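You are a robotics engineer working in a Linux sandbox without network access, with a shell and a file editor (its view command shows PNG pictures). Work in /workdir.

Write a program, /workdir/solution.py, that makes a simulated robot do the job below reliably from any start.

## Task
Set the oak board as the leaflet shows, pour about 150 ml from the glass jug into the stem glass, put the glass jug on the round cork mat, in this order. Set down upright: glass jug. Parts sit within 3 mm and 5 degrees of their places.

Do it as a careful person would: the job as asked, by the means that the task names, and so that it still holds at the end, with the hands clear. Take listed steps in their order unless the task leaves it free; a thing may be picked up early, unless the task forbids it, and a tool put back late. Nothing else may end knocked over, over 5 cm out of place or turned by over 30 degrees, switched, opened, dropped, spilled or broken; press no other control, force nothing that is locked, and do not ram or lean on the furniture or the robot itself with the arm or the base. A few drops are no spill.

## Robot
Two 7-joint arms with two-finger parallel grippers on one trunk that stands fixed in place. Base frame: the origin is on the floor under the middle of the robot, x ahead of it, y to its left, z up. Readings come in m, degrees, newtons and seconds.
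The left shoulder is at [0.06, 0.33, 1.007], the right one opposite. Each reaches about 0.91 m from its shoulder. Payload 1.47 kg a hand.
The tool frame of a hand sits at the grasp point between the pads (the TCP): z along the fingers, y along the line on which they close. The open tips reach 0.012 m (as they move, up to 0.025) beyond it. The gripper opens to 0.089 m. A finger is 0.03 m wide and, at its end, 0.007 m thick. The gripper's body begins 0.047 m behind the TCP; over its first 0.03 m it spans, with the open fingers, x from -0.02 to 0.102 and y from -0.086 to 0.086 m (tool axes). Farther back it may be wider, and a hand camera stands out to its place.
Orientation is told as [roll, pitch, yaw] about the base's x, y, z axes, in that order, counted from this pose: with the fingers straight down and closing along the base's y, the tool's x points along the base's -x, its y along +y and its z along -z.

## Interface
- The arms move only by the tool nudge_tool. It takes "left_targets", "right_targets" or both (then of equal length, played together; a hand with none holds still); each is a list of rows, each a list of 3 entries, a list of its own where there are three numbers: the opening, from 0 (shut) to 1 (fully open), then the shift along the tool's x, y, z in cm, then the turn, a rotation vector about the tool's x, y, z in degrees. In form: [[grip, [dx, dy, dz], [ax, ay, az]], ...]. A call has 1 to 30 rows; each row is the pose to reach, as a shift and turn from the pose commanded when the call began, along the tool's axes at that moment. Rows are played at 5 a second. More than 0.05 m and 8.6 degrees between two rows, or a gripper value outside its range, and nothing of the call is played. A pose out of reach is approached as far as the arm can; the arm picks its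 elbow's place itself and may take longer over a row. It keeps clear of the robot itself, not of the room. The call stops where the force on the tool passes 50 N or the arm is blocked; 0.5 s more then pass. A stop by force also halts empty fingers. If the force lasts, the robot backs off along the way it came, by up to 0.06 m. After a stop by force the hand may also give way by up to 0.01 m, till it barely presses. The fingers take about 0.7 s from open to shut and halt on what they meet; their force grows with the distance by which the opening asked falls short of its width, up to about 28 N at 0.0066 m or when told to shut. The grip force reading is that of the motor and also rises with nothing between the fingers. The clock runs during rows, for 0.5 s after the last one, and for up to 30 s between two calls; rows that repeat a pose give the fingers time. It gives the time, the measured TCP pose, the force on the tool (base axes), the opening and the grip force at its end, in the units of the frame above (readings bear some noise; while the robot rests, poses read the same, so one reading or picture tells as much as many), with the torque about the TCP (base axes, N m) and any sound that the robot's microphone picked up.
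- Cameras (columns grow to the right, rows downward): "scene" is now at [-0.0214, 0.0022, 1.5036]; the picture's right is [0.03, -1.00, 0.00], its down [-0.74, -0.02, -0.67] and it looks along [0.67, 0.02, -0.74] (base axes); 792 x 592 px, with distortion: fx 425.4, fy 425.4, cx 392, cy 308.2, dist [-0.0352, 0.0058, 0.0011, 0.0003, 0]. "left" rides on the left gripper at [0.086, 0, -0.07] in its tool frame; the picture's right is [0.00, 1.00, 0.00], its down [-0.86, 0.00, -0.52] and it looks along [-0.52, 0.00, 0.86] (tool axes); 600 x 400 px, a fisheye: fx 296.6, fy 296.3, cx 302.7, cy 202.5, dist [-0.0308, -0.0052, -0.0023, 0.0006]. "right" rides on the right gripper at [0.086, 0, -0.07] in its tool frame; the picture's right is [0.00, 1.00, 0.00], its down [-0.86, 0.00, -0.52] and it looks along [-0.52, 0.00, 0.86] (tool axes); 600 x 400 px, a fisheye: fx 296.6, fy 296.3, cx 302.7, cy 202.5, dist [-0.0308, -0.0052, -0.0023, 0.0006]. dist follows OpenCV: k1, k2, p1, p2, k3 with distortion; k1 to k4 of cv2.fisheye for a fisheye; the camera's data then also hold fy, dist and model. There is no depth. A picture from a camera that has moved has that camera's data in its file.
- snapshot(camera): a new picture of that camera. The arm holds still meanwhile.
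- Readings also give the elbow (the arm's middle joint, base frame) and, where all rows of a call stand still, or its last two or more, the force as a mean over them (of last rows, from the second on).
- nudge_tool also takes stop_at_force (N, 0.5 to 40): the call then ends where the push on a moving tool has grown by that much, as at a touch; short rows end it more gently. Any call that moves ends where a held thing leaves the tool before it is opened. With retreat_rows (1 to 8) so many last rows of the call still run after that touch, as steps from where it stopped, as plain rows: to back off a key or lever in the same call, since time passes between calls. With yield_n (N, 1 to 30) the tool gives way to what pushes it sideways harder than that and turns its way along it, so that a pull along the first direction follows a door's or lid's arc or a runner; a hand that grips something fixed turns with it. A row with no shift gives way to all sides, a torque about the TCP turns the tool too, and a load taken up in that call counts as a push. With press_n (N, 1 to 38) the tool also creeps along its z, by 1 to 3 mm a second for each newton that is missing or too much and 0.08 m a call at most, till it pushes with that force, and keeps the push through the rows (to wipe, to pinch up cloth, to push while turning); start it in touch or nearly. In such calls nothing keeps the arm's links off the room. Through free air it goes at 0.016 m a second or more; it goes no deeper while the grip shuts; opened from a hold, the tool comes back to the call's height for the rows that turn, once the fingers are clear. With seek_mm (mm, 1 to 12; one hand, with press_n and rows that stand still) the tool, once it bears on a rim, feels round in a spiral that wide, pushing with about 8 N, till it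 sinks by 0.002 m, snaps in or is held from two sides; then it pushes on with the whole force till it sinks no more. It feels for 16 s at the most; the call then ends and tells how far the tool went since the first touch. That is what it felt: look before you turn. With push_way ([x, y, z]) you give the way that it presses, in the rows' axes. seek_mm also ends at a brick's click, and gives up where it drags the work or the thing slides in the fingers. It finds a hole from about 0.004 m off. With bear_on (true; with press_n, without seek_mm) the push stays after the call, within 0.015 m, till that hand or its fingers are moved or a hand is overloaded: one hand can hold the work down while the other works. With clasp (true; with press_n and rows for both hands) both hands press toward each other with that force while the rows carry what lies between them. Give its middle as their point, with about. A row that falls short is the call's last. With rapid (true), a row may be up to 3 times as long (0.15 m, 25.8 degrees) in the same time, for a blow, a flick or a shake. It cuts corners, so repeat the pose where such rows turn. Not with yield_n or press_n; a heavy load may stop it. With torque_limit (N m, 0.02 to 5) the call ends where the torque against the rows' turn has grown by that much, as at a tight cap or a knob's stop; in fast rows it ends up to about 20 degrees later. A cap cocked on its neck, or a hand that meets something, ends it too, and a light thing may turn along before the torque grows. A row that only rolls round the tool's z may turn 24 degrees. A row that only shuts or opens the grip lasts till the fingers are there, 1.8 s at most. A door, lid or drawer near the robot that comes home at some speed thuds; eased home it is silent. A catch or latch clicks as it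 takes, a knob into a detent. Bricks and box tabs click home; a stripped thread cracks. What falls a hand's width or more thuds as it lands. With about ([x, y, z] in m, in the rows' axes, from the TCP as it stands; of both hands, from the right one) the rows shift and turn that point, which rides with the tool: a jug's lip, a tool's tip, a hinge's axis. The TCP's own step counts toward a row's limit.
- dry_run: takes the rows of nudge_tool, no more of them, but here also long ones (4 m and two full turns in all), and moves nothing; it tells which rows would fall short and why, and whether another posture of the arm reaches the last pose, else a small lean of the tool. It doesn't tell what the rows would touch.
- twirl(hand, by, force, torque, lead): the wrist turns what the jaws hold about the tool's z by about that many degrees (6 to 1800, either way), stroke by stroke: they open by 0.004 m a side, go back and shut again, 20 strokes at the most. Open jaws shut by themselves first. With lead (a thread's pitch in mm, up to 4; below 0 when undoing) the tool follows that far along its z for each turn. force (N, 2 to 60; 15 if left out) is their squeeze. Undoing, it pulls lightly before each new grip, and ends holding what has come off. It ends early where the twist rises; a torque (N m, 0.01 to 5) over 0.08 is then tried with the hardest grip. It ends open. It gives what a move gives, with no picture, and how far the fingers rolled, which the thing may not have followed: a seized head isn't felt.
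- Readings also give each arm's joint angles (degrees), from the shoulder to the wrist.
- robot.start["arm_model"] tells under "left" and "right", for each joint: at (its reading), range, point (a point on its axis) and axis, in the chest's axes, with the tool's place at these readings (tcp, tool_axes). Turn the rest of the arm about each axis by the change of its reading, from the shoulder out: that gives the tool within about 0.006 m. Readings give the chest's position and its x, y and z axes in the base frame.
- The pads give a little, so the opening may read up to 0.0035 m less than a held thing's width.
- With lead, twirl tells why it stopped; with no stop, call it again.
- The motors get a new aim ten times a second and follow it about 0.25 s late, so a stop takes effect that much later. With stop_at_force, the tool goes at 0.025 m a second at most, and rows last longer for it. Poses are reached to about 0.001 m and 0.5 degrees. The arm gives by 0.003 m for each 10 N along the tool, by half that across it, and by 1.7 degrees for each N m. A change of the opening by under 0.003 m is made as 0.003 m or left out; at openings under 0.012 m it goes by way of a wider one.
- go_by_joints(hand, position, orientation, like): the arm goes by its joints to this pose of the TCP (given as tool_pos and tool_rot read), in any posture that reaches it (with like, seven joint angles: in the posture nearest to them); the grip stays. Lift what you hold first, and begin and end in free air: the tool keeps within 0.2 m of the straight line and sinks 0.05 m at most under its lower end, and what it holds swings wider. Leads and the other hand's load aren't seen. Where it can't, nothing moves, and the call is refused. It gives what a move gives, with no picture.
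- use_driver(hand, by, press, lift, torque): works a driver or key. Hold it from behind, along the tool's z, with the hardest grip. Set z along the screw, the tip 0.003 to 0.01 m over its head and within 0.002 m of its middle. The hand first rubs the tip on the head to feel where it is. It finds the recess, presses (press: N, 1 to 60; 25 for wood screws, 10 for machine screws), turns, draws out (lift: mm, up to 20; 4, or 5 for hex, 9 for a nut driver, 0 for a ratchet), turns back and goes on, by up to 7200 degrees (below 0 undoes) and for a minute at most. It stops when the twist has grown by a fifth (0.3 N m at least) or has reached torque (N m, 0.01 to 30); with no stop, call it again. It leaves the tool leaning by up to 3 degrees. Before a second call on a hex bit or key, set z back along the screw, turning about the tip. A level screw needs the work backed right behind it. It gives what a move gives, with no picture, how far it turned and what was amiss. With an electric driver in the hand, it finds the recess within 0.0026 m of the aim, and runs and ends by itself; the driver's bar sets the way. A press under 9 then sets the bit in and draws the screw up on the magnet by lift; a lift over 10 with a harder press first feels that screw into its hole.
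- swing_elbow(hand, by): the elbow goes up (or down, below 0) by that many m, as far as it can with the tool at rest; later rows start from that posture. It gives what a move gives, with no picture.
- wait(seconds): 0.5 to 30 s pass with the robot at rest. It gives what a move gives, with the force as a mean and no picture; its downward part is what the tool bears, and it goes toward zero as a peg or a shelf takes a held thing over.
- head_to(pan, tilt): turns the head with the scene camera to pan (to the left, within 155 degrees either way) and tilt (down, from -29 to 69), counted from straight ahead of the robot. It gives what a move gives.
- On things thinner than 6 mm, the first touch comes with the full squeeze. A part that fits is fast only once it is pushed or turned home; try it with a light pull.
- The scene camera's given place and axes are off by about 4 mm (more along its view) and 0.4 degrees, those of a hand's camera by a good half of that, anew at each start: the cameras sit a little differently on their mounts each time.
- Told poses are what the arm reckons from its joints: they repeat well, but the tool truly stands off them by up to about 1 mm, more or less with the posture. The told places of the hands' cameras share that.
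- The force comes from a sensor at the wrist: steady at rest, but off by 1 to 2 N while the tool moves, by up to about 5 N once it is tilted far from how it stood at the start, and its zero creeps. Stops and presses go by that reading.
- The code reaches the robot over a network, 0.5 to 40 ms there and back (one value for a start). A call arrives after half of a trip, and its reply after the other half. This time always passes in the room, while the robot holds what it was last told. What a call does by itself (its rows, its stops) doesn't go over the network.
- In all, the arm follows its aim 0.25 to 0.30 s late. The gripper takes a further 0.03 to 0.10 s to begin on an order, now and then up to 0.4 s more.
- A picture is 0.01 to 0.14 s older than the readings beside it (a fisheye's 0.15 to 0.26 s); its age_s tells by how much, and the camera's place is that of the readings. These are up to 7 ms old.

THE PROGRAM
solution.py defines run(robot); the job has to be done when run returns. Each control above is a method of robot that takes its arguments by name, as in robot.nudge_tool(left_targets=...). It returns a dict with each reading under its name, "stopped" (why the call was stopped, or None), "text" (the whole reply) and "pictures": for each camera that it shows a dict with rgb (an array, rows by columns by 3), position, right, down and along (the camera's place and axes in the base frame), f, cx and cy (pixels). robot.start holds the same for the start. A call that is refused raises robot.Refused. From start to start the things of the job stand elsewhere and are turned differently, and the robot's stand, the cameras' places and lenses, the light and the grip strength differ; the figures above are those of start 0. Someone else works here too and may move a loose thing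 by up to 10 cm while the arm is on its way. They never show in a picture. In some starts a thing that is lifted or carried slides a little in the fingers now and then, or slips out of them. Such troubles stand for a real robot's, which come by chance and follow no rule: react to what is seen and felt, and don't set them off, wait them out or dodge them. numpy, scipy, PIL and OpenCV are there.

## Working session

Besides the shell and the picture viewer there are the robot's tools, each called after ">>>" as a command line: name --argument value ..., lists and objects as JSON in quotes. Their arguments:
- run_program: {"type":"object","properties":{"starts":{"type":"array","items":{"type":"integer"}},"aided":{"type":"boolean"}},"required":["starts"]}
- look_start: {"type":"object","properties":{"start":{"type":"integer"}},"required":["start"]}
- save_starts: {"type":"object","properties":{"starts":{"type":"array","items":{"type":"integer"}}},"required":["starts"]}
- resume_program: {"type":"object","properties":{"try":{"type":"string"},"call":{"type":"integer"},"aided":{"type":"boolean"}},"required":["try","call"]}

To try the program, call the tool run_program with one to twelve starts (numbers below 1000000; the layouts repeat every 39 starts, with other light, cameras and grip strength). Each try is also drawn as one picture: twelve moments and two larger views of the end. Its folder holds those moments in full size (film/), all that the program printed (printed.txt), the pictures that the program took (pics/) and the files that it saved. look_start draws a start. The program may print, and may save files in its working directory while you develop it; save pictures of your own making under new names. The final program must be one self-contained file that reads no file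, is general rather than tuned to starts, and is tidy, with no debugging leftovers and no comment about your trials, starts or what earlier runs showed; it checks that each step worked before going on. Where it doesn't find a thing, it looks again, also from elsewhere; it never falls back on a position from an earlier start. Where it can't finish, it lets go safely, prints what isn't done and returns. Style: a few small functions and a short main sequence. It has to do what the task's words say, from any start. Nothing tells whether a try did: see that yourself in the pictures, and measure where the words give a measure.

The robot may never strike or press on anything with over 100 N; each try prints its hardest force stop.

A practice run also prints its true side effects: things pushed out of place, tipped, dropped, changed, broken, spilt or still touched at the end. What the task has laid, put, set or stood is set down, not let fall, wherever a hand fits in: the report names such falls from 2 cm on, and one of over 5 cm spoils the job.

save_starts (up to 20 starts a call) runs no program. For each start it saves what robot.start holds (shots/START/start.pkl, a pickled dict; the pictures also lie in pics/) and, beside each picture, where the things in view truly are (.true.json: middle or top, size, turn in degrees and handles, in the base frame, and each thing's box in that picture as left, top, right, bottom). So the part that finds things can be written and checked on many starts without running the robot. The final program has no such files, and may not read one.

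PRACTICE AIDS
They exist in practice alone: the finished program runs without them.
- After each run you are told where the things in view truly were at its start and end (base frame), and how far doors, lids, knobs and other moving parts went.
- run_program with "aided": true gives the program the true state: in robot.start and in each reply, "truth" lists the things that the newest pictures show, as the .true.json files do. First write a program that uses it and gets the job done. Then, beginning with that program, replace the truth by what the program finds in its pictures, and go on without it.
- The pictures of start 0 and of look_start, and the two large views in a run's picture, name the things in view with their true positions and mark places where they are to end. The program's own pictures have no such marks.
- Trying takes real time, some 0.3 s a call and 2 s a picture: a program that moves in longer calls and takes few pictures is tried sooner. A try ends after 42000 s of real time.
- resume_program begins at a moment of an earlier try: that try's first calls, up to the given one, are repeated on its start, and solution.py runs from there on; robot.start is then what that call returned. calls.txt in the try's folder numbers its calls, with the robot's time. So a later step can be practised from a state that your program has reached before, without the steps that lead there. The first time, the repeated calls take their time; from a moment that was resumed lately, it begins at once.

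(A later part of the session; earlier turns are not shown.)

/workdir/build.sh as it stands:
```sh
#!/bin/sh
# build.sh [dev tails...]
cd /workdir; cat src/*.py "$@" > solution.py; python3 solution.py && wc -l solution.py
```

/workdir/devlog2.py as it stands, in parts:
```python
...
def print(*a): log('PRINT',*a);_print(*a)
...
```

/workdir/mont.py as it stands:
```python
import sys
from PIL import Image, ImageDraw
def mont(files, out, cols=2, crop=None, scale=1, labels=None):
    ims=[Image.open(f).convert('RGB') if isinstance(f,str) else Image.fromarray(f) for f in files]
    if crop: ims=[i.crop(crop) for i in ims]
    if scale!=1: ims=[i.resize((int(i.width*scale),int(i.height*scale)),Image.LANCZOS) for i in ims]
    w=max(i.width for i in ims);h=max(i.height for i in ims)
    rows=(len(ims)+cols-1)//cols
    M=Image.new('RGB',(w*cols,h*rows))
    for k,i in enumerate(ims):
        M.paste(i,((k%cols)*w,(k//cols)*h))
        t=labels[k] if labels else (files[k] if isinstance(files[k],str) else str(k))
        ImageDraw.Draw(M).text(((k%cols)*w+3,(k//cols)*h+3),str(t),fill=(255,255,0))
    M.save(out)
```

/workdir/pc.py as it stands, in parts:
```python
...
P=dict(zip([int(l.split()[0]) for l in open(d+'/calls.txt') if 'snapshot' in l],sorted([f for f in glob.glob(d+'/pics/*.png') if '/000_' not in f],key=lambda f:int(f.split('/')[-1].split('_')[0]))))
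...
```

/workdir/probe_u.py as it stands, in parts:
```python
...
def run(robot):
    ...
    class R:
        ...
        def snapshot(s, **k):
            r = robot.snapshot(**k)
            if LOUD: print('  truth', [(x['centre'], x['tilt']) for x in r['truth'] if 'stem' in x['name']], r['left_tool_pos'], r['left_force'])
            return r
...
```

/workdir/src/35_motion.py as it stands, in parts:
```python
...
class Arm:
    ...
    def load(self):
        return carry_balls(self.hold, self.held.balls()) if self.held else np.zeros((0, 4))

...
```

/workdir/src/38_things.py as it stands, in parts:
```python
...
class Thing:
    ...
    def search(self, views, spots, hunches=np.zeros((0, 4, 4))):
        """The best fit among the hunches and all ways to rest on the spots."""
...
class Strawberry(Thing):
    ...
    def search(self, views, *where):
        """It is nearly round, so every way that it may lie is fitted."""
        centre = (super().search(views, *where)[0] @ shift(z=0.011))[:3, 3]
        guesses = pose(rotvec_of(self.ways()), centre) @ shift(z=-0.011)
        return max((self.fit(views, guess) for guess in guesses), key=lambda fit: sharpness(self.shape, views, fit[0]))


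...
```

```bash
cd /workdir && sed -i "s/, r\['left_tool_pos'\], r\['left_force'\])/)/" probe_u.py && ./build.sh probe_u.py && sed -n 1,175p src/60_job.py
```

```text
1736 solution.py


# ---------------------------------------------------------------- handling

HOPS = turn("z", 137.5 * np.arange(16)) @ shift(0.00045 * np.arange(16) ** 0.5)  # a spiral round the aim


def seize(table, thing, plan):
    """Go up to the thing, see that it is still there, and grip it."""
    arm, thing.pose = plan.arm, plan.placed
    table.rest(table.other(arm))
    arm.jump([plan.posture], table.solids(arm))
    arm.grip(plan.width + SLACK)
    arm.move(thing.pose @ plan.grasp @ BACK, stop_at_force=6)
    arm.wait()
    before, views = arm.tool, [arm.look()]
    if not table.follow(thing, views, 0.3 * LEVEL) and not table.board.takes(thing):
        raise Trouble(f"the {thing.name} is no longer where it was", thing)
    table.review(views, thing)
    try:
        arm.move(thing.pose @ plan.grasp, length=0.005, stop_at_force=5)
        arm.close_on(thing, plan.width, plan.grasp)
    except Trouble:
        arm.move(before, length=0.008)
        raise


def take(table, thing, plan):
    """Grip the thing and lift it; of a softly held one, see that it comes along."""
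    arm = plan.arm
    seize(table, thing, plan)
    arm.move(shift(z=0.015) @ arm.tool, length=0.004)
    if arm.opening:
        seen, _ = thing.best_fit([arm.look()], (arm.tool @ arm.hold, thing.pose), 0.3)
        if thing.middle(seen)[2] < thing.middle(thing.pose)[2] + 0.006:
            let_go(arm, thing.pose)
            raise Trouble(f"the {thing.name} did not come along")
    arm.move(LIFT @ thing.pose @ plan.grasp, length=0.012)


def bring(table, arm, goals):
    """Carry the held thing over the goal that comes easiest, and give that; None if the arm reaches none."""
    arm.check_hold()
    cost, postures = setting_down(table, arm.held, goals, arm, arm.width, inv(arm.hold)[None])
    best = np.argmin(cost)
    if np.isinf(cost.min()):
        return None
    table.rest(table.other(arm))
    if arm.held.level:
        arm.move(*way_over(arm.tool, LIFT @ goals[best] @ inv(arm.hold)), length=0.012, angle=3)
    else:
        arm.jump(postures[:, best], table.solids(arm))
    return goals[best]


def hover(arm, goal, height):
    arm.check_hold()
    arm.move(shift(z=height) @ goal @ inv(arm.hold), length=0.012, stop_at_force=5)
    arm.wait()


def aim(table, arm, goal, base):
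    """Come down over the goal with the hand's camera on the base. Gives the error of that hand."""
    views = []
    for height in (0.11, 0.075, 0.04):
        hover(arm, goal, height)
        views.append(arm.look())
    return table.anchor(views, base)


def dip(arm, watch, mouth):
    """Lower the held part some way into its hole. Tells whether it went in.
    A firmly held part stops the hand where it meets the rim; a softly held one slides up in the fingers."""
    arm.steer(np.r_[mouth[:2], max(mouth[2], arm.foot()[2]) + 0.003])
    for depth in (0.003, 0.009):
        arm.steer(mouth - (0, 0, depth), 0.0008, stop_at_force=2.5)
        if arm.opening:
            watch.has_slid()
        if arm.foot()[2] > mouth[2] - 0.7 * depth:
            return False
    return True


def enter_hole(arm, watch, goal):
    """Find the hole by dips close round the aim. A softly held part has to be in sight for that."""
    for _ in range(2 if watch else 0):
        hover(arm, goal, HOLE_DEPTH + 0.012)
        watch.has_slid()
    mouths = (goal @ shift(z=HOLE_DEPTH) @ HOPS)[:, :3, 3]
    return (not arm.opening or watch.shown) and any(dip(arm, watch, mouth) for mouth in mouths)


def draw_upright(arm):
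    """A glass that has swung forward on its stem bears on the edge of its foot: draw it back over that edge."""
    for _ in range(4):
        sag, swing = grid((0, -0.012, -0.024), np.arange(0, -49, -6))
        seen, share = arm.held.best_fit([arm.look()], shift(z=sag) @ arm.tool @ turn("y", swing) @ arm.hold)
        ahead = unit(arm.tool[:3, 2] * (1, 1, 0))
        lean = np.arctan2(seen[:3, 2] @ ahead, seen[2, 2])
        if share < 0.45 or lean < np.radians(14):
            return
        drawn = pose(place=-ahead * (0.035 * (1 - np.cos(lean)) + 0.045 * np.sin(lean))) @ arm.tool
        arm.play(steps([arm.tool, drawn], 0.0015), press_n=8, push_way=list(-arm.tool[2, :3]))
        arm.wait()
    raise Trouble("the glass does not come upright")


def release(arm, goal):
    """Lower the held thing until it bears, and let go. A firm grip feels that; a soft one lets it slide."""
    foot = np.r_[arm.foot()[:2], goal[2, 3] + stand_off(arm.held, arm.width, inv(arm.hold))]
    beyond = 0.001 if arm.opening else 0.03
    early = all(arm.steer(foot - (0, 0, beyond), 0.0012, stop_at_force=force) > beyond + short
                for force, short in ((2, 0.003), (3, 0.005)))
    if early and isinstance(arm.held, Glass) and arm.width < 0.02:
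        draw_upright(arm)
        goal = shift(*(arm.foot() - foot)[:2]) @ goal
    if arm.foot()[2] > foot[2] + 0.02:
        raise Trouble(f"the {arm.held.name} does not go down")
    let_go(arm, goal)


def let_go(arm, placed):
    """Open the fingers, first only so far that they still keep the thing from toppling, and draw back.
    If it has sagged between them, they go down to where they took it, lest it hang on them."""
    arm.held.pose, arm.held, width = placed, None, arm.width
    sag = 0 if arm.opening else arm.foot()[2] - placed[2, 3]
    arm.grip(width + 0.005)
    if sag > 0.003:
        arm.steer(arm.foot() - (0, 0, sag), stop_at_force=3)
    for _ in range(3):
        arm.wait()
    arm.grip(width + SLACK)
    arm.move(arm.tool @ BACK, length=0.008)
    arm.move(RISE @ arm.tool)
    arm.grip(FULL_OPENING)


def set_down(table, arm, goals, base=None):
    """Set the held thing down at one of the goals; precisely, if they lie on a base. Tells whether that worked."""
    for slack in (0.005, 0.007, 0.01, 0.015):
        goal = bring(table, arm, goals)
        if goal is None:
            break
        error = aim(table, arm, goal, base)
        hover(arm, error @ goal, 0.04)
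        watch = arm.held.props and Watch(table, arm, base, error)
        slid = watch and watch.has_slid(slack)
        ready = not slid and (base is not table.board or arm.held.drop or enter_hole(arm, watch, error @ goal))
        table.rest(table.other(arm))
        if ready:
            release(arm, error @ goal)
            return True
        arm.move(shift(z=0.09) @ arm.tool, length=0.012)
        if not slid:
            break
    return False


def put_aside(table, arm):
    """Set the held thing down on a free spot or where it was; if it hangs so that nothing else will do, a little aslant."""
    spots, across = (*table.parking(arm.held), arm.held.pose), np.radians(arm.hold[1, :3])
    if not any(set_down(table, arm, spot @ SPINS @ pose(slant * across)) for slant in (0, 5, -5, 10, -10) for spot in spots):
        raise Trouble(f"no place to put the {arm.held.name} aside")


def fetch(table, thing, afterwards):
    """Take the thing so that the rest can be done. Where it lies badly for that, only set it down in a better way,
    or, where one move won't do for that, at least in another."""
    plan = plan_pick(table, thing, thing.pose, afterwards)
    if plan.arm:
        return take(table, thing, plan)
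    for spot in sorted(table.parking(thing), key=lambda spot: max(EASY, plan_pick(table, thing, spot, afterwards).cost)):
        goals = spot[None] if thing is table.jug else spot @ SPINS
        plan = plan_pick(table, thing, thing.pose, partial(setting_down, table, thing, goals), thing.makeshifts)
        if plan.arm:
```

>>> resume_program --try "074_start502" --call 744 --aided true

```text
start 502: the program ran to its end; ended at 1226 s after 18 calls; force stops 0; side effects: serve glass is still touched; picture: runs/076_start502/film.png
truly, at the start (base frame, m): oak board middle [0.664, 0.004, 0.752], turned -86.0 degrees; stem glass middle [0.567, 0.418, 0.833], turned 81.0 degrees; jar of sesame seeds middle [0.687, -0.407, 0.79], turned -42.0 degrees; jar of hemp seeds middle [0.471, -0.38, 0.79], turned 115.0 degrees; jar of chia seeds middle [0.641, -0.232, 0.79], turned -100.0 degrees; covered dish of goji berries middle [0.562, -0.313, 0.77], turned -101.0 degrees; garnish strawberry middle [0.535, -0.174, 0.757], turned 142.0 degrees; wooden seed scoop middle [0.492, -0.274, 0.762], turned 82.0 degrees; red paper straw middle [0.716, 0.333, 0.759], turned 171.0 degrees; green paper straw middle [0.677, 0.34, 0.759], turned 171.0 degrees; glass jug middle [0.546, 0.285, 0.808], turned 171.0 degrees; round cork mat top [0.465, -0.003, 0.748], turned -88.0 degrees
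truly, at the end (base frame, m): oak board middle [0.664, 0.004, 0.752], turned -86.0 degrees; stem glass middle [0.604, 0.511, 0.829], turned 81.0 degrees; jar of sesame seeds middle [0.703, 0.007, 0.792], turned 6.0 degrees; jar of hemp seeds middle [0.709, -0.055, 0.792], turned 30.0 degrees; jar of chia seeds middle [0.712, -0.117, 0.792], turned -125.0 degrees; covered dish of goji berries middle [0.637, -0.111, 0.772], turned 126.0 degrees; garnish strawberry middle [0.629, -0.048, 0.763], turned 126.0 degrees; wooden seed scoop middle [0.626, 0.005, 0.796], turned -86.0 degrees; red paper straw middle [0.716, 0.333, 0.759], turned 171.0 degrees; green paper straw middle [0.677, 0.34, 0.759], turned 171.0 degrees; glass jug middle [0.546, 0.285, 0.808], turned 171.0 degrees; round cork mat top [0.465, -0.003, 0.748], turned -88.0 degrees; dark grey board middle [0.617, 0.349, 0.749], turned 81.0 degrees; dark grey board middle [0.577, -0.313, 0.749], turned -97.0 degrees
foot [0.603 0.422 0.794] pitch 19.999491804567015 width 0.0099
  truth [([0.604, 0.407, 0.837], 35)]
  fit tilt 34 share 0.75
  truth [([0.606, 0.437, 0.837], 34)]
  fit tilt 34 share 0.81
  truth [([0.605, 0.469, 0.829], 34)]
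  fit tilt 34 share 0.77
  truth [([0.604, 0.5, 0.829], 34)]
  fit tilt 34 share 0.73
the glass does not come upright
```

```bash
cd /workdir && cat runs/074_start502/printed.txt | head -30; ls src; grep -n "class Glass" -A48 src/*.py | cut -d- -f3- | cut -c1-170; sed -n 175,330p src/60_job.py
```

```text
Trouble: the glass does not go down
Trouble: the glass does not go down
Trouble: the glass does not show in close views
Trouble: the glass does not show in close views
Trouble: the glass is nowhere to be seen
Trouble: the glass does not show in close views
Trouble: the fingers did not find the glass
Trouble: the glass is no longer where it was
Trouble: the glass is nowhere to be seen
Trouble: the glass is no longer where it was
Not done: set the glass, set the red straw, set the green straw, pour 150 ml, put the jug on the cork mat, see that the straws still stand
10_geometry.py
20_vision.py
22_shapes.py
30_arm.py
35_motion.py
38_things.py
40_table.py
50_plan.py
60_job.py
src/38_things.py:222:class Glass(Thing):
    height, rests, level, plain = 0.17, [(0, 0.085, 1)], True, 0.29
    body = [drum(0.035, 0, 0.004), drum(0.005, 0, 0.072), drum(0.027, 0.072, 0.085), drum(0.0345, 0.085, 0.17)]
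    holds = [grips(0.01, (0.036, 0.042), (15, 20, 23, 26), 0.008, 0, 0)]
    makeshifts = [grips(0.069, (0.115,), range(15, 76, 15), 0.012)]
    bowl = np.array([(75.6, 14.6), (79, 21), (88, 28.5), (98, 32.4), (110, 34.3), (122, 34.7), (134, 34.4),
                     (146, 33.4), (170, 31.5)])
    shape = Lathe([(bowl, HAZY, OPEN, OPEN), ([(12, 4.8), (68, 4.8)], HAZY, OPEN, OPEN),
                   ([(1.3, 34.4), (2, 34.4)], ANY, RIM, OPEN)], 0.02)
    inside = np.array([(74, 4), (75.5, 11), (78, 17), (82, 22.2), (88, 26.6), (98, 30.6), (110, 32.6), (122, 33),
                       (134, 32.7), (170, 29.9)])

    def filling(self, view):
        """The millilitres in it, from how far up its near wall is pink and in shade; the surface is lighter, or glares."""
        z, around = np.arange(74, 170, 0.25), np.radians(np.arange(-48, 49, 6))[:, None]
        radius = np.interp(z, *self.inside.T)
        wall = np.stack([radius * np.cos(around), radius * np.sin(around), z + 0 * around], -1) / 1000
        colours = sample(view.soft, view.project(carry(self.shape.facing(self.pose, view.pose[:3, 3]), wall)))
        pink, light = colours @ PINKER > 0.3, colours[..., 1]
        shade = np.percentile(light[pink], 25) if pink.any() else 0
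        level = np.argmax(np.cumsum(np.mean(pink & (light < shade + 0.25), 0) - 0.5))
        return np.pi * np.sum(radius[:level] ** 2) * 0.25 / 1000


class Straw(Thing):
    height, rests, body = 0.19, [(90, 0.01, 25)], [drum(0.004, 0, 0.19)]
    holds = [grips(0.008, (0.065, 0.08, 0.1), range(10, 71, 10), 0.0065, -0.009, 180),  # the camera has to see its foot
             grips(0.008, (0.12, 0.175), range(10, 81, 10), 0.0065, -0.009, 180),
             grips(0.008, (0.06, 0.09, 0.12, 0.175), range(10, 61, 10), 0.003, -0.015, 180)]
    leeway, props, plain = (0.003, 0.003, 0.004, 2, 2, 2), (0.042, 0.148), 0.3
    top, play, lean = grips(0.008, (0.19,), range(5, 36, 10), 0.012, 0.004, 180), 0.004, 1.2
    squeezes = (0.0006, 0.0006, 0.0007, 0.0007, 0.0008, 0.0008, 0.0008)
    ends = shift(z=(0, height)) @ turn("x", (0, 180))

    def __init__(self, name, colour):
        super().__init__(name)
        borders = np.r_[0, (12.5 + 15 * np.arange(12)[:, None] + (-2.65, 2.65)).ravel(), 190]
        self.shape = Lathe([([(a, 4), (b, 4)], colour, LINE, LINE) for a, b in borders.reshape(-1, 2)])
        inside, outside, _ = self.shape.probes  # some set the last stripes against where the next ones would be
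        inside[::3, 2] = np.resize((0.005, 0.185), len(inside[::3]))
        outside[::3] = inside[::3] + np.sign(inside[::3, 2:] - 0.1) * (0, 0, 0.015)

    def search(self, views, *where):
        """The stripes repeat, so the best fit is also slid along itself."""
        slid = super().search(views, *where)[0] @ shift(z=np.arange(-50, 51) / 1000)
        return self.fit(views, slid[np.argmax(self.score(views, slid))], (2, 1.2, 1.2))

    def study(self, views):
        self.pose = min(self.pose @ self.ends, key=tilt_of)
        if plan.arm:
            take(table, thing, plan)
            return set_down(table, plan.arm, goals)
    raise Trouble(f"no way to take the {thing.name}")


def guide(table, thing, sides, goal):
    """Take a thing that stands in its hole at the top, from one of those sides, and move it toward the goal."""
    plan, way = plan_guiding(table, thing, sides, goal)
    seize(table, thing, plan)
    plan.arm.move(*(thing.pose @ way @ inv(thing.pose) @ plan.arm.tool), length=0.002)
    let_go(plan.arm, thing.pose @ way[-1])


# ---------------------------------------------------------------- the job

PORTION, ROUNDS, SETBACKS = 150, 40, 10  # millilitres; the most rounds and setbacks for one step


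def put(table, thing, base):
    """One round of putting a thing at its place. Tells whether it is seen to be there."""
    arm = table.holder(thing)
    if arm and not set_down(table, arm, base.seat(thing) @ SPINS, base):
        put_aside(table, arm)
    table.inspect(thing, base)
    if base.seats(thing):
        return True
    seat = base.seat(thing)
    if isinstance(thing, Straw) and base.takes(thing):  # it leans in its hole: stand it on its foot
        sides = table.arms[0].dice.uniform(0, 360, 14)
        guide(table, thing, sides, pose(rotvec_of(upright(thing.pose)), seat[:3, 3] - (0, 0, 0.0015)))
    else:
        fetch(table, thing, partial(setting_down, table, thing, seat @ SPINS))


def face(table, scoop, board):
    """One round of setting the scoop and turning it in its hole, from above, until it opens to the front."""
    if not put(table, scoop, board):
        return False
    wrong = np.degrees(rotvec_of(inv(scoop.pose) @ board.seat(scoop))[2])
    if abs(wrong) < 2:
        return True
    guide(table, scoop, (-15, 0, 15, 165, 180, 195), scoop.pose @ turn("z", wrong))


def pour(table):
    """One round of pouring. Tells whether enough is in the glass."""
    jug, glass, arm = table.jug, table.glass, table.holder(table.jug)
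    if not table.board.takes(glass):
        table.inspect(glass, table.board)
        raise Trouble("the glass was not seen in its place")
    if not arm:
        table.inspect(jug)
        fetch(table, jug, partial(pouring, table))
        return False
    cost, headings = pouring(table, arm, arm.width, inv(arm.hold)[None])
    if np.isinf(cost.min()):
        return put_aside(table, arm)

    def tools(tilts):
        return pour_poses(glass, headings[np.argmin(cost)], tilts)[:, 0] @ inv(arm.hold)

    watcher = table.other(arm)
    table.rest(watcher)
    arm.move(*way_over(arm.tool, tools([0])[0]), length=0.012, angle=3)
    swept = carry_balls(tools([30, 60, 90]), np.vstack([hand_balls(arm.width)[-7:], arm.load()]))
    view = watcher.peek(glass.pose[:3, 3] + (0, 0, 0.125), 0.19, 12, table.solids(watcher) + as_solids(swept))
    if not table.follow(glass, [view], 0.2 * LEVEL):
        table.inspect(glass, table.board)
        return False
    jug.shape = jug.drained
    return tip(arm, tools, lambda: glass.filling(watcher.look()))


def tip(arm, tools, filling):
    """Tip the jug until the portion is in the glass, then right it. A stream that dries up comes back
    in a gush, so the jug keeps turning all the time."""
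    tilt, lacking = 0, PORTION - filling()
    try:
        while lacking > 9 and tilt < 92:
            tilt, before = max(40, tilt + 0.7), tilt
            stopped = arm.play(tools(np.linspace(before, tilt, 2 + int(tilt - before) // 2)[1:]))
            if stopped:
                raise Trouble(f"the jug can't be tipped ({stopped})")
            lacking = PORTION - filling()
    finally:
        if arm.held:
            arm.play(tools(np.linspace(tilt, 0, 25)[1:]))
    poured = filling()
    print(f"{poured:.0f} ml are in the glass.")
    return poured > PORTION - 20


def recover(table, stray):
    """Lift the hands clear, and look for what has strayed."""
    for arm in table.arms:
        if arm.tool[2, 3] < TABLE + 0.2:
            arm.play(steps([arm.tool, shift(z=TABLE + 0.21 - arm.tool[2, 3]) @ arm.tool], 0.01))
        if not arm.held and arm.opening < FULL_OPENING:
            arm.grip(FULL_OPENING)
    if stray in table.parts and table.board.takes(stray):
        table.inspect(stray, table.board)
    elif stray:
        table.seek(stray)
    if stray is table.jug:
        table.inspect(stray)


def persist(table, step):
    """Repeat a step until it is done. Tells whether it is."""
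    last, table.setbacks = None, 0
    for _ in range(ROUNDS):
        try:
            if last:
                recover(table, getattr(last, "stray", None))
            if step():
                return True
            last = None
        except (Trouble, table.robot.Refused, ValueError) as trouble:
            print(f"Trouble: {trouble}")
            last, table.setbacks = trouble, table.setbacks + 1
        if table.setbacks == SETBACKS:
            break
    return False


def clear_hands(table):
    """Raise whatever is still held clear of everything, set it down, and take the arms out of the way."""
    for arm in table.arms:
        if arm.held:
            table.rest(table.other(arm))
            arm.play(steps(way_over(arm.tool, arm.tool)[:2], 0.01))
            put_aside(table, arm)
    table.rest()
    return True


def steps_of(table):
    """The steps of the job by name, in their order."""
    job = {"find everything": table.survey}
    for part in table.parts:
        job[f"set the {part.name}"] = partial(face if part is table.scoop else put, table, part, table.board)
    job["pour 150 ml"] = partial(pour, table)
    job["put the jug on the cork mat"] = partial(put, table, table.jug, table.cork)
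    job["see that the straws still stand"] = lambda: all(put(table, straw, table.board) for straw in table.parts[-2:])
    return job


def run(robot):
    table = Table(robot)
    job = steps_of(table)
    undone = list(job)
    while undone and persist(table, job[undone[0]]):
        undone.pop(0)
    if not persist(table, partial(clear_hands, table)):
        undone.append("clear the hands")
```

```bash
cd /workdir && cat seq.py; head -3 runs/074_start502/calls.txt | cut -c1-300; grep -c . runs/074_start502/calls.txt; grep -n "class Watch" -A62 src/*.py | cut -d- -f3- | cut -c1-170
```

```text
import sys,glob
d=glob.glob(f'/workdir/runs/{sys.argv[1]}')[0]
L=[l.split() for l in open(d+'/calls.txt')]
s=''.join({'snapshot':'S','wait':'.','nudge_tool':'n','go_by_joints':'J','head_to':'h'}[l[3]] for l in L)
for i in range(int(sys.argv[2]),min(len(s),int(sys.argv[3])),100): print(i+1,'(%ss)'%L[i][1],' '.join(s[k:k+10] for k in range(i,i+100,10)))
1 1.4 s head_to
2 3.8 s go_by_joints
3 4.8 s wait
1536
src/40_table.py:216:class Watch:
    """Both hands' cameras on a held thing; the other hand's stands at the side, to see it sag and swing between the pads."""

    def __init__(self, table, arm, base, error):
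        self.table, self.arm, self.helper, self.hole = table, arm, table.other(arm), base and base.hole(arm.held)
        view = self.helper.peek(arm.foot(), 0.12 + arm.held.height / 3, 20, table.solids(self.helper), arm.tool[:3, :3:2].T)
        arm.mask(view)
        self.post, self.shown = error @ inv(table.anchor([view], base)) @ view.pose, False

    def has_slid(self, slack=0.0):
        """Whether an end of the thing is seen further than slack from where it should be. If so, what is seen counts."""
        arm, thing, views = self.arm, self.arm.held, [self.arm.look(), self.helper.look()]
        arm.mask(views[1])
        views[1].pose, views[0].hole, views[1].hole = self.post, self.hole, self.hole
        sag, swing = grid((0, -0.006, -0.012, -0.018), (0, -6, 6)) if slack else np.zeros((2, 1))
        views = [self.table.bare(view, thing, self.table.glass) for view in views]  # it shows through the glass
        seen, share = thing.best_fit(views, shift(z=sag) @ arm.tool @ turn("y", swing) @ arm.hold)
        self.shown = share > thing.plain
        ends = np.outer((0, thing.height), (0, 0, 1))
        slid = self.shown and norm(carry(seen - arm.tool @ arm.hold, ends), axis=1).max() > slack
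        if slid:
            arm.hold = inv(arm.tool) @ seen
        return slid
```

```bash
cd /workdir && python3 seq.py 074_start502 470 760 2>&1 | cut -c1-150 | grep -v -i "snapshot\|wait" | awk 'NR%2==0' | head -110
```

```text
571 (887.9s) JJJJ.nn.Sn n...nnnnn. Sn.Sn.Sn.n n.n...nnnn J.SJJ.SJ.S JJ.nn.Snn. ..nnnn.Sn. Sn.Sn.n.n. nn....nnnn J.SJJ.SJJ.
```

```bash
cd /workdir && python3 - <<'E'
import glob,json,re
L=[l.split() for l in open('runs/074_start502/calls.txt')]
s=''.join({'snapshot':'S','wait':'.','nudge_tool':'n','go_by_joints':'J','head_to':'h'}[l[3]] for l in L)
for i in range(480,780,50): print(i+1,s[i:i+50])
fs=sorted(glob.glob('runs/074_start502/pics/*.json'))
print(len(fs), fs[:3])
for f in fs:
    n=int(re.search(r'/(\d+)_',f).group(1))
    if 520<=n<=760:
        d=json.load(open(f)); 
        print(n,f.split('_')[-1][:-5],[round(x,3) for x in d['position']],[round(x,2) for x in d['along']])
E
```

```text
481 Sn.SSn.SSn.n.n.JJ.n.n...nnnnJ.J.SJJJJ.SJJ.SJJ.nn.S
531 nn...nn...nnnnJ.SJJJJ.SJJ.SJJ.SJJJJ.SJ.SJJJJ.nn.Sn
581 n...nnnnn.Sn.Sn.Sn.nn.n...nnnnJ.SJJ.SJ.SJJ.nn.Snn.
631 ..nnnn.Sn.Sn.Sn.n.n.nn....nnnnJ.SJJ.SJJ.SJJ.nn.Snn
681 ...nnnn.Sn.Sn.Sn.nn.n...nnnnJ.SJJ.SJ.SJJ.nn.Snn...
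731 nnnn.Sn.Sn.Sn.n.n.nnnn.Sn.Sn.Sn.n.n.n.n.n.n.n.n.n.
297 ['runs/074_start502/pics/000_left.json', 'runs/074_start502/pics/000_right.json', 'runs/074_start502/pics/000_scene.json']
```

```bash
cd /workdir && cat src/50_plan.py | cut -c1-170; grep -n "def parking" -A28 src/40_table.py | cut -c1-170
```

```text
# ---------------------------------------------------------------- choosing grips and ways

SPINS = turn("z", np.arange(0, 360, 15))
BACK, RISE, LIFT = shift(z=-0.06), shift(z=0.07), shift(z=0.12)
EASY = 4  # the cost below which a plan is good enough
Plan = namedtuple("Plan", "cost arm width placed grasp posture")


def way_in(grasps):
    """From above, along the fingers to the grasps, then straight up. Setting down goes the other way."""
    return np.concatenate([[RISE @ grasps @ BACK], steps([RISE @ grasps @ BACK, grasps @ BACK, grasps, LIFT @ grasps], 0.031)])


def way_over(start, end):
    """The corners of a way over the top of all that stands on the board."""
    start, end = np.broadcast_arrays(start, end)
    return [start, *(shift(z=TABLE + 0.31 - low[..., 2, 3]) @ low for low in (start, end)), end]


def appraise(table, arm, thing, width, paths, posture=None):
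    """What each path costs (infinite if the arm can't follow it freely), and the posture to begin it in."""
    floor, uprights = table.floor(), table.uprights(thing)
    hand = np.vstack([hand_balls(width)[np.r_[:9, 17:26]], hand_balls(width + SLACK)])
    hand[:, 3] += 0.005 * (hand[:, 3] > 0.02)
    cost, starts, live = np.zeros(paths.shape[1]), np.zeros((paths.shape[1], 7)), np.arange(paths.shape[1])
    for step in np.argsort(paths[:, 0, 2, 3]):
        balls = carry_balls(paths[step, live], hand)
        gap = np.where(clearance(floor, balls, 0.002) > 0.001, clearance(uprights, balls), 0)
        cost[live] = np.maximum(cost[live], (0.03 if step in (0, len(paths) - 1) else 0.012) / np.maximum(gap, 1e-6))
        live = live[gap > 0.003]
    out = np.full(len(cost), np.inf)
    if len(live):
        if posture is None:
            q, reached = arm.chain.postures(paths[0, live], 3)
            posture = q[np.arange(len(q)), np.argmin(np.where(reached, arm.chain.strain(q), np.inf), 1)]
        starts[live] = posture
        trail, good = arm.chain.follow(starts[live], paths[:, live])
        good &= arm.gap(trail[::2], floor + uprights, hand[-3:]).min(0) > 0.02
        out[live] = np.where(good, cost[live] + arm.chain.strain(trail).max(0), np.inf)
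    return out + arm.dice.uniform(0, 0.7 * table.setbacks, len(out)), starts  # after setbacks, other ways get their turn


def carrying(table, thing, arm, width, grasps, placed, tools):
    """What it costs to carry a thing upright to paths of tool poses (steps by grasps by choices) and along them,
    from where it is placed, or else from where the hand is."""
    first = arm.tool[None, None, None] if placed is None else way_in(placed @ grasps[:, None])
    paths = np.concatenate([first + 0 * tools[0], steps(way_over(first[-1], tools[0]), 0.03, 8), tools])
    cost, _ = appraise(table, arm, thing, width, paths.reshape(len(paths), -1, 4, 4), arm.q if placed is None else None)
    return cost.reshape(len(grasps), -1)


def stand_off(thing, width, grasps):
    """How far over the floor of its hole a thing has to be let go, since the fingers don't fit in."""
    balls = carry_balls(grasps, hand_balls(width))
    return np.clip(HOLE_DEPTH + 0.002 - (balls[..., 2] - balls[..., 3]).min(-1), 0.002, thing.drop)


def setting_down(table, thing, goals, arm, width, grasps, placed=None):
    """For each grasp and goal: what it costs to set the thing down so, and the posture to begin that in."""
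    drops = stand_off(thing, width, grasps)[:, None]
    tools = shift(z=drops) @ goals @ grasps[:, None]
    across = 2 * np.maximum(0, 0.2 + arm.outward * tools[..., 1, 2])  # the other hand needs room to watch
    if thing.level:
        return across + carrying(table, thing, arm, width, grasps, placed, way_in(tools)[::-1]), None
    tools = tools.reshape(-1, 4, 4)
    _, first, back = np.unique(np.round(tools * 2000).astype(int), axis=0, return_index=True, return_inverse=True)
    cost, starts = appraise(table, arm, thing, width, way_in(tools[first])[::-1])
    back = back.reshape(len(grasps), -1)
    return across + cost[back] + 150 * drops, starts[back]


def pour_poses(glass, headings, tilts):
    """The jug at these tilts, with its lip over the glass."""
    back, up = np.interp(tilts, (0, 30), (0.06, 0.008)), np.interp(tilts, (30, 45, 60, 85), (0.065, 0.042, 0.029, 0.018))
    tipped = shift(-back, 0, glass.height + up) @ turn("y", tilts) @ shift(-0.045, 0, -Jug.height)
    return pose(place=glass.pose[:3, 3]) @ turn("z", headings) @ tipped[:, None]


def pouring(table, arm, width, grasps, placed=None):
    """For each grasp and heading of the spout: what it costs to pour so and go on to the cork mat, and the heading."""
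    jug, headings = table.jug, np.arange(0, 360, 15)
    jugs = pour_poses(table.glass, headings, np.arange(0, 90, 6))
    gap = clearance(table.uprights(jug, table.glass), carry_balls(jugs, jug.balls())).min(0)
    free, steady = gap > 0.008, (np.abs(grasps[:, 1, 1]) < 0.4) & (grasps[:, 2, 2] > -0.55)  # else it swings between the pads
    cost = np.full((len(grasps), free.sum()), np.inf)
    if free.any() and steady.any():
        last = setting_down(table, jug, table.cork.seat(jug) @ SPINS, arm, width, grasps[steady], placed)[0].min(1, keepdims=True)
        tools = jugs[:, None, free] @ grasps[steady, None]
        cost[steady] = carrying(table, jug, arm, width, grasps[steady], placed, tools) + 0.012 / gap[free] + 0.3 * last
    return cost, headings[free]


def grasps_of(thing, placed, hold):
    """The grips from all sides, one of them the top side, without those where the hand meets the thing itself."""
    top = turn("z", np.degrees(np.arctan2(*-placed[2, 1::-1])) * (tilt_of(placed) > 5))
    grasps = (top @ SPINS[:, None] @ hold.tools).reshape(-1, 4, 4)
    free = clearance(thing.body, carry_balls(grasps, hand_balls(hold.width))) > -0.001
    for back in (0, 0.015, 0.03):
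        free &= clearance(thing.body, carry_balls(grasps @ shift(z=-back), hand_balls(hold.width + SLACK))) > 0.002
    return grasps[free]


def plan_pick(table, thing, lying, afterwards, makeshifts=()):
    """The best way to take the thing from where it is lying; afterwards tells what the rest then costs."""
    best = Plan(np.inf, *[None] * 5)
    near = table.nearest(lying[:3, 3])
    for arm, hold in product((near, table.other(near)), (*thing.holds, *makeshifts)):
        for placed in lying @ thing.ends:
            grasps = grasps_of(thing, placed, hold)
            cost, starts = appraise(table, arm, thing, hold.width, way_in(placed @ grasps))
            cost += 1.5 * (hold is not thing.holds[0])
            able = np.flatnonzero(cost < best.cost)
            if len(able):
                cost[able] += afterwards(arm, hold.width, grasps[able], placed)[0].min(1)
                i = np.argmin(cost)
                best = min(best, Plan(cost[i], arm, hold.width, placed, grasps[i], starts[i]), key=lambda plan: plan.cost)
        if best.cost < EASY:
            break
    return best


def plan_guiding(table, thing, sides, goal):
    """How to take a standing thing at its top from one of those sides and move it to the goal,
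    or part of the way; and the steps of that."""
    grasps, near = (turn("z", sides)[:, None] @ thing.top.tools).reshape(-1, 4, 4), table.nearest(thing.pose[:3, 3])
    whole = np.array([thing.pose, *steps([thing.pose, goal], angle=5)])
    for part, arm in product((1, 2, 4), (near, table.other(near))):
        way = whole[:1 + max(1, len(whole) // part)]
        tools = way[:, None] @ grasps
        paths = np.concatenate([way_in(tools[0])[:-4], tools, way_in(tools[-1])[-5::-1]])
        cost, starts = appraise(table, arm, thing, thing.top.width, paths)
        i = np.argmin(cost)
        if np.isfinite(cost[i]):
            return Plan(cost[i], arm, thing.top.width, thing.pose, grasps[i], starts[i]), inv(thing.pose) @ way
    raise Trouble(f"no way to the top of the {thing.name}")
70:    def parking(self, thing):
71-        """Some poses in which the thing would rest on a mat with room round it.
72-        The cork mat is not for the jug yet, nor for what rolls."""
73-        across, dice = np.linspace(-0.07, 0.07, 7), self.arms[0].dice
74-        spots = np.vstack([carry(mat.pose, np.column_stack(grid(across, across, mat.height))) for mat in self.mats]
75-                          + [self.cork.seat(thing)[:3, 3]] * (thing is not self.jug and not thing.props))
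76-        poses = (pose(place=spots)[:, None] @ thing.ways()).reshape(-1, 4, 4)
77-        poses = poses @ turn("z", dice.uniform(0, 360 * (thing is self.jug), len(poses)))
78-        room = clearance(self.uprights(thing) + self.props(), carry_balls(poses, thing.balls()))
79-        cost = 0.05 * apart(poses, thing.pose)[0] - room - 0.005 * (tilt_of(poses) < 1) + dice.uniform(0, 0.02, len(poses))
80-        return poses[room > 0.015][np.argsort(cost[room > 0.015])[:60]]
81-
82-    def find(self, thing, views, centre, radius):
83-        hunches = [] if thing.pose is None else [thing.pose]
84-        hunches += [self.board.seat(thing)] if thing in self.parts else []
85-        placed, share = thing.search(views, self.spots(centre, radius, thing, 0.008 if thing in self.loose else 0.012), hunches)
86-        score = thing.score(views, placed)
87-        found = min(share, score) > 0.22 and share + score > 0.32 + 1.35 * thing.plain
88-        if found:
89-            riders = [part for part in self.parts if thing is self.board and part.pose is not None and thing.takes(part)]
90-            thing.pose = placed
91-            for part in riders:
92-                part.pose = thing.seat(part)
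93-        return found
94-
95-    def rest(self, *arms):
96-        for arm in arms or self.arms:
97-            arm.rest(self.solids(arm))
98-
```

```bash
cd /workdir && cat pc.py; python3 pc.py 074_start502 579 597 628 644 678 696 725 736 742
```

```text
"""pc.py RUN call... : the pictures taken at these calls (runs without a log)"""
import sys,glob
from mont import mont
d=glob.glob(f'/workdir/runs/{sys.argv[1]}')[0]
P=dict(zip([int(l.split()[0]) for l in open(d+'/calls.txt') if 'snapshot' in l],sorted([f for f in glob.glob(d+'/pics/*.png') if '/000_' not in f],key=lambda f:int(f.split('/')[-1].split('_')[0]))))
if __name__=='__main__':
    n=[int(a) for a in sys.argv[2:]];mont([P[k] for k in n],'/workdir/v/a.png',3,scale=.85,labels=['%d %s'%(k,P[k].split('/')[-1]) for k in n])Traceback (most recent call last):
  File "/workdir/pc.py", line 7, in <module>
    n=[int(a) for a in sys.argv[2:]];mont([P[k] for k in n],'/workdir/v/a.png',3,scale=.85,labels=['%d %s'%(k,P[k].split('/')[-1]) for k in n])
                                           ~^^^
KeyError: 628
```

```bash
cd /workdir && python3 - <<'E'
import sys,glob,json
sys.argv=['x','074_start502']
import pc
for k,f in pc.P.items():
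    if 525<=k<=760:
        d=json.load(open(f[:-4]+'.json'))
        print(k,f.split('/')[-1][:-4],[round(x,3) for x in d['position']],[round(x,2) for x in d['along']])
E
```

```text
530 579_left [0.67, -0.065, 0.983] [-0.29, 0.42, -0.86]
547 596_left [0.491, -0.072, 0.904] [0.76, 0.44, -0.49]
553 603_left [0.623, 0.211, 0.941] [0.0, -0.88, -0.48]
557 607_left [0.662, -0.063, 0.965] [-0.26, 0.44, -0.86]
561 611_left [0.487, 0.284, 1.0] [0.37, 0.65, -0.66]
567 617_left [0.511, 0.617, 1.057] [0.19, -0.73, -0.65]
570 620_left [0.611, 0.499, 1.039] [-0.26, -0.45, -0.86]
579 630_left [0.584, 0.523, 0.916] [-0.11, -0.62, -0.78]
591 642_left [0.555, 0.481, 1.004] [0.0, -0.63, -0.78]
594 645_left [0.555, 0.481, 0.969] [-0.0, -0.63, -0.78]
597 648_left [0.556, 0.481, 0.934] [0.0, -0.63, -0.78]
613 665_left [0.491, 0.669, 1.008] [0.11, -0.81, -0.57]
617 669_left [0.321, 0.194, 1.066] [0.62, 0.62, -0.48]
620 672_left [0.603, 0.347, 1.037] [-0.26, 0.44, -0.86]
627 679_left [0.556, 0.536, 0.923] [-0.0, -0.63, -0.78]
638 691_left [0.578, 0.479, 1.01] [0.0, -0.64, -0.77]
641 694_left [0.578, 0.478, 0.975] [0.0, -0.64, -0.77]
644 697_left [0.58, 0.477, 0.941] [-0.01, -0.63, -0.78]
663 716_left [0.514, 0.666, 1.008] [0.11, -0.82, -0.57]
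667 720_left [0.656, 0.29, 1.094] [-0.3, 0.52, -0.8]
671 725_left [0.496, 0.378, 1.037] [0.45, 0.26, -0.86]
678 732_left [0.571, 0.533, 0.915] [0.05, -0.63, -0.77]
689 744_left [0.578, 0.477, 1.005] [0.0, -0.63, -0.78]
692 747_left [0.579, 0.478, 0.97] [-0.0, -0.62, -0.78]
695 750_left [0.578, 0.477, 0.935] [-0.0, -0.62, -0.78]
711 766_left [0.513, 0.665, 1.007] [0.11, -0.82, -0.57]
715 770_left [0.454, 0.21, 1.008] [0.44, 0.76, -0.49]
718 773_left [0.625, 0.343, 1.037] [-0.26, 0.45, -0.86]
725 781_left [0.578, 0.533, 0.922] [0.0, -0.63, -0.77]
736 792_left [0.602, 0.473, 1.011] [0.0, -0.62, -0.78]
739 795_left [0.601, 0.475, 0.976] [-0.01, -0.63, -0.78]
742 798_left [0.601, 0.473, 0.942] [0.0, -0.62, -0.78]
754 810_left [0.663, 0.155, 1.014] [-0.12, -0.62, -0.78]
757 814_left [0.663, 0.155, 0.978] [-0.11, -0.62, -0.78]
760 817_left [0.664, 0.155, 0.943] [-0.12, -0.62, -0.78]
```

```bash
cd /workdir && cat t.py | cut -c1-200; cat tg.py | cut -c1-200; ls shots | tr '\n' ' '
```

```text
"""t.py [starts]: the whole job on the fake robot"""
import os;os.environ['OMP_NUM_THREADS']='1';os.environ['OPENBLAS_NUM_THREADS']='1'
import glob,sys
for _f in sorted(glob.glob('/workdir/src/*.py')): exec(compile(open(_f).read(),_f,'exec'))
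exec(open('fake.py').read())
def one(n):
    import io,contextlib,traceback
    G=globals();stub(n);r=Fake(n);t0=time.time();out=io.StringIO();tk=take;pp=plan_pick;N=[0]
    def take2(table,thing,p):
        print('%s%s:%s%.1f%s'%(thing.name[:3],'(%d)'%N[0] if N[0]>1 else '',p.arm.side[0],p.cost,'' if p.width==thing.holds[0].width else '*'),end=' ');N[0]=0;return tk(table,thing,p)
    def pp2(*a): N[0]+=1;return pp(*a)
    G['take']=take2;G['plan_pick']=pp2;G['tip']=lambda *a:True
    G['persist']=lambda table,step:any(step() for _ in range(8))
    if os.environ.get('ONLY'):
        pt=put
        def put2(table,thing,base):
            if any(k in thing.name for k in os.environ['ONLY'].split(',')): return pt(table,thing,base)
            thing.pose=base.seat(thing);return True
        G['put']=put2
        if 'jug' not in os.environ['ONLY']: G['pour']=lambda t:True
    with contextlib.redirect_stdout(out):
        try: run(r)
        except Trouble as e: print('TROUBLE',e,[f.name for f in traceback.extract_tb(e.__traceback__)][4:])
        except Exception as e: print('CRASH',repr(e)[:100],[(f.name,f.lineno) for f in traceback.extract_tb(e.__traceback__)][-3:])
    return '%d [%.0fs %dp cpu %.0f] '%(n,r.t,r.pics,time.time()-t0)+out.getvalue().strip().replace('Done.','')
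if __name__=='__main__':
    from multiprocessing import Pool
    for l in Pool(2,maxtasksperchild=1).imap(one,[int(a) for a in sys.argv[1:]] or range(39)): print(l,flush=True)
"""tg.py [starts]: give up at the pour; does the jug get set down?"""
import os;os.environ['OMP_NUM_THREADS']='1';os.environ['OPENBLAS_NUM_THREADS']='1'
import glob,sys
for _f in sorted(glob.glob('/workdir/src/*.py')): exec(compile(open(_f).read(),_f,'exec'))
exec(open('fake.py').read())
def one(n):
    import io,contextlib,traceback
    G=globals();stub(n);r=Fake(n);t0=time.time();out=io.StringIO()
    def tip2(*a): raise Trouble('x')
    G['tip']=tip2
    pt=put
    def put2(table,thing,base):
        if 'jug' in thing.name: return pt(table,thing,base)
        thing.pose=base.seat(thing);return True
    G['put']=put2
    G['SETBACKS']=2
    with contextlib.redirect_stdout(out):
        try: run(r)
        except Exception as e: print('CRASH',repr(e)[:100],[(f.name,f.lineno) for f in traceback.extract_tb(e.__traceback__)][-3:])
    return '%d [%.0fs %dp cpu %.0f] '%(n,r.t,r.pics,time.time()-t0)+out.getvalue().strip().replace('\n',' | ').replace('Trouble: x | ','').replace('Not done: pour 150 ml, put the jug on the cork mat, 
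if __name__=='__main__':
    from multiprocessing import Pool
    for l in Pool(2,maxtasksperchild=1).imap(one,[int(a) for a in sys.argv[1:]] or range(39)): print(l,flush=True)
0 1 10 11 12 13 14 15 16 17 18 19 2 20 21 22 23 24 25 26 27 28 29 3 30 31 32 33 34 35 36 37 38 382 39 4 490 5 6 7 8 9 
```

>>> save_starts --starts '[502]'

```text
shots/502: start.pkl, pics/000_scene.true.json, pics/000_right.true.json, pics/000_left.true.json
```

```bash
cd /workdir && cp src_bak13/60_job.py src/60_job.py && ./build.sh && cmp solution.py final_074.py && echo same; ONLY=glass timeout 500 python3 t.py 502 34
```

```text
1689 solution.py
same
502 [212s 27p cpu 40] gla(52):l1.3 gla:r1.7 
34 [210s 27p cpu 40] gla(52):l1.3 gla:r1.7 
```

```bash
cd /workdir && cat fake.py | cut -c1-220 | head -70; sed -n 1,69p src/40_table.py | cut -c1-170
```

```text
"""kinematic stand-in for the robot: catches code errors and tests the planner (perception is stubbed with the truth)"""
import pickle,json,sys,os,time
def truth_of(s):
    T={}
    for c in ('scene','left','right'):
        for x in json.load(open(f'/workdir/shots/{s}/pics/000_{c}.true.json'))['things']: T[x['name']]=x
    return T
class Fake:
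    class Refused(Exception): pass
    def __init__(s,n):
        s.start=pickle.load(open(f'/workdir/shots/{n}/start.pkl','rb'));s.t=0;s.pics=0
        s.ch={k:Chain(s.start,k) for k in ('left','right')};s.q={k:np.radians(s.start[k+'_joint angles']) for k in s.ch};s.w={k:.089 for k in s.ch};s.bw={k:0 for k in s.ch}
    def reply(s):
        r=dict(time=s.t,stopped=None,text='',pictures=s.start['pictures'])
        for k,c in s.ch.items():
            T=c.forward(s.q[k])[0]
            r.update({k+'_tool_pos':T[:3,3],k+'_tool_rot':Rotation.from_matrix((T@turn('y',180))[:3,:3]).as_euler('xyz',degrees=True),k+'_joint angles':np.degrees(s.q[k]),k+'_width':s.w[k],k+'_force':[0,0,0],k+'_finger_f
        return r
    def wait(s,seconds): s.t+=seconds;return s.reply()
    def head_to(s,**k): return s.reply()
    def snapshot(s,camera): s.pics+=1;return s.reply()
    def go_by_joints(s,hand,position,orientation,like): s.t+=1+np.abs(np.radians(like)-s.q[hand]).max();s.q[hand]=np.radians(like);return s.reply()
    def nudge_tool(s,left_targets=None,right_targets=None,**o):
        k,rows=('left',left_targets) if left_targets else ('right',right_targets);c=s.ch[k];T=c.forward(s.q[k])[0];last=T
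        assert len(rows)<=30
        for g,d,a in rows:
            G=T@pose(np.radians(a),np.array(d)/100);far,wide=apart(last,G);assert far<=.05 and wide<=8.6 and 0<=g<=1;last=G
            s.q[k]=c.solve(s.q[k],G,4)[0];s.w[k]=max(g*.089,s.bw[k])
        s.t+=.5+.2*len(rows);return s.reply()
def true_pose(t,T,n):
    key={'glass':'stem glass','board':'oak','red straw':'red paper','green straw':'green paper'}.get(t.name,t.name.split()[0])
    b=T['oak board']['centre']
    if t.name=='leaflet': return shift(b[0]+.115,b[1]-.03,.74)@turn('z',-90)
    if t.name=='left mat': g=T['stem glass'];return shift(*g['centre'][:2],.74)@turn('z',g['yaw'])@shift(-.06,-.06)
    if t.name=='right mat': g=T['wooden seed scoop'];return shift(*g['centre'][:2],.74)@turn('z',g['yaw'])@shift(-.028,-.09)
    x=[x for k,x in T.items() if key in k][0]
    if 'top' in x: return shift(*x['top'][:2],.74)
    if t.name=='jug': return shift(*x['centre'][:2],.748)@turn('z',x['yaw']-90)@shift(.018)
    if x['tilt']<3: return shift(*x['centre'][:2],x['foot_top_z'][0])@turn('z',x['yaw'])
    if t.name=='scoop': return shift(*x['centre'])@turn('z',x['yaw']-180)@turn('y',95)@turn('z',-90)@shift(z=-.046)
    return shift(*x['centre'])@turn('z',x['yaw']+SIGN)@turn('y',x['tilt'])@shift(z=-t.height/2)
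SIGN=-90
def stub(n):
    T=truth_of(n);G=globals()
    G['align']=lambda sights,place,spread,spans=0:(np.zeros(len(spread)),0.9)
    Thing.search=Strawberry.search=lambda t,v,sp,h=0:(true_pose(t,T,n) if t.pose is None else t.pose,0.9)
    for c in (Thing,Straw,Jar,Jug,Scoop,Strawberry): c.fit=lambda t,v,g,spans=0,loose=1:(g,0.9);c.score=lambda t,v,p:np.full(p.shape[:-2],0.9);c.study=lambda t,v:None
    def flip(t,v): t.pose=max(t.pose@t.ends,key=lambda p:p[2,2])
    Straw.study=flip
    co=Arm.close_on
    def close_on(a,t,w,g): a.robot.bw[a.side]=w-.0005;co(a,t,w,g)
    Arm.close_on=close_on
    gr=Arm.grip
    def grip(a,o):
        if o>a.robot.bw[a.side]+.008: a.robot.bw[a.side]=0
        gr(a,o)
    Arm.grip=grip
    class V:
        def __init__(s,p): s.pose=np.eye(4);s.free=np.zeros(1)
        def shows(s,p): return np.ones(1)
        def hide(s,b): pass
    G['View']=V;G['likeness']=lambda sh,v,p,c=None:np.zeros(p.shape[:-2])
    G['trace']=lambda *a:[np.zeros((99,3))]*4;Glass.filling=lambda g,v,n=[0]:n.append(0) or 12*len(n)


# ---------------------------------------------------------------- keeping track of the table

LEANS = turn("z", np.arange(9) * 45) @ turn("y", 8 * np.sign(np.arange(9)))  # the ways to stand in a hole


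class Table:
    """The robot's picture of what stands where."""

    def __init__(self, robot):
        self.robot, self.arms = robot, [Arm(robot, "left"), Arm(robot, "right")]
        self.board, self.leaflet, self.cork = Board("board"), Leaflet("leaflet"), CorkMat("cork mat")
        self.mats = [GreyMat("left mat"), GreyMat("right mat")]
        self.scoop, self.glass, self.jug = Scoop("scoop"), Glass("glass"), Jug("jug")
        self.parts = [Jar("sesame jar"), Jar("hemp jar"), Jar("chia jar"), Dish("goji dish"), Strawberry("strawberry"),
                      self.scoop, self.glass, Straw("red straw", REDDER), Straw("green straw", GREENER)]
        self.flats, self.loose = [*self.mats, self.cork, self.board], [self.jug, *self.parts]
        self.perches, self.head_error, self.setbacks = {}, np.eye(4), 0

    def other(self, arm):
        return self.arms[arm is self.arms[0]]

    def holder(self, thing):
        return next((arm for arm in self.arms if arm.held is thing), None)

    def nearest(self, place):
        """The arm on that side, unless it is busy."""
        return min(self.arms, key=lambda arm: (arm.held is not None, -arm.outward * place[1]))

    def standing(self):
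        """The loose things that are neither held nor in the board."""
        return [thing for thing in self.loose
                if thing.pose is not None and not self.holder(thing) and not self.board.takes(thing)]

    def props(self):
        """The small stands on which the rods lay at first."""
        return [Solid(shift(*(perch @ shift(z=z))[:2, 3], TABLE + 0.01)
                      @ turn("z", np.degrees(np.arctan2(perch[1, 2], perch[0, 2]))), (0.005, 0.011, 0.01))
                for thing, perch in self.perches.items() for z in thing.props]

    def floor(self):
        return [Solid(shift(1.2, 0, TABLE - 0.2), (1, 1, 0.2)), *self.props(), *(s for flat in self.flats for s in flat.solids())]

    def uprights(self, *without):
        return [solid for thing in (self.leaflet, *self.loose) if thing not in without and not self.holder(thing)
                for solid in thing.solids()]

    def solids(self, arm):
        """All that an arm has to keep clear of. Tall things that aren't found yet count with all the room they may take,
        and things that stand loose get a wide berth."""
        unknown = [solid for thing, solid in ((self.glass, Solid(shift(0.8, 0, TABLE), (0.55, 1, 0.18))),
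                                              (self.leaflet, Solid(shift(1, 0, TABLE), (0.38, 0.4, 0.28)))) if thing.pose is None]
        berths = [Solid(pose(place=middle), (0.1, middle[2] - TABLE - 0.018), True)
                  for middle in (thing.middle(thing.pose) for thing in self.standing())]
        return self.floor() + self.uprights() + self.other(arm).solids() + unknown + berths

    def spots(self, centre, radius, thing, step=0.008):
        """Points on whatever is the ground round the centre, where nothing else stands."""
        across = np.arange(-radius, radius, step)
        spots = np.column_stack(grid(centre[0] + across, centre[1] + across, TABLE))
        spots = spots[(spots[:, 0] > 0.22) & (spots[:, 0] < 1)]
        if thing in self.loose:
            for flat in self.flats:
                spots[clearance(flat.solids(), np.insert(spots, 3, 0.001, 1)[:, None]) < 0, 2] = TABLE + flat.height
            spots = spots[clearance(self.uprights(thing), np.insert(spots + (0, 0, 0.015), 3, 0.004, 1)[:, None]) > 0]
            spots = spots[distance(Solid(self.leaflet.pose @ shift(y=0.2), (0.21, 0.2, 0.1)), spots) > 0.02]
        return spots
```

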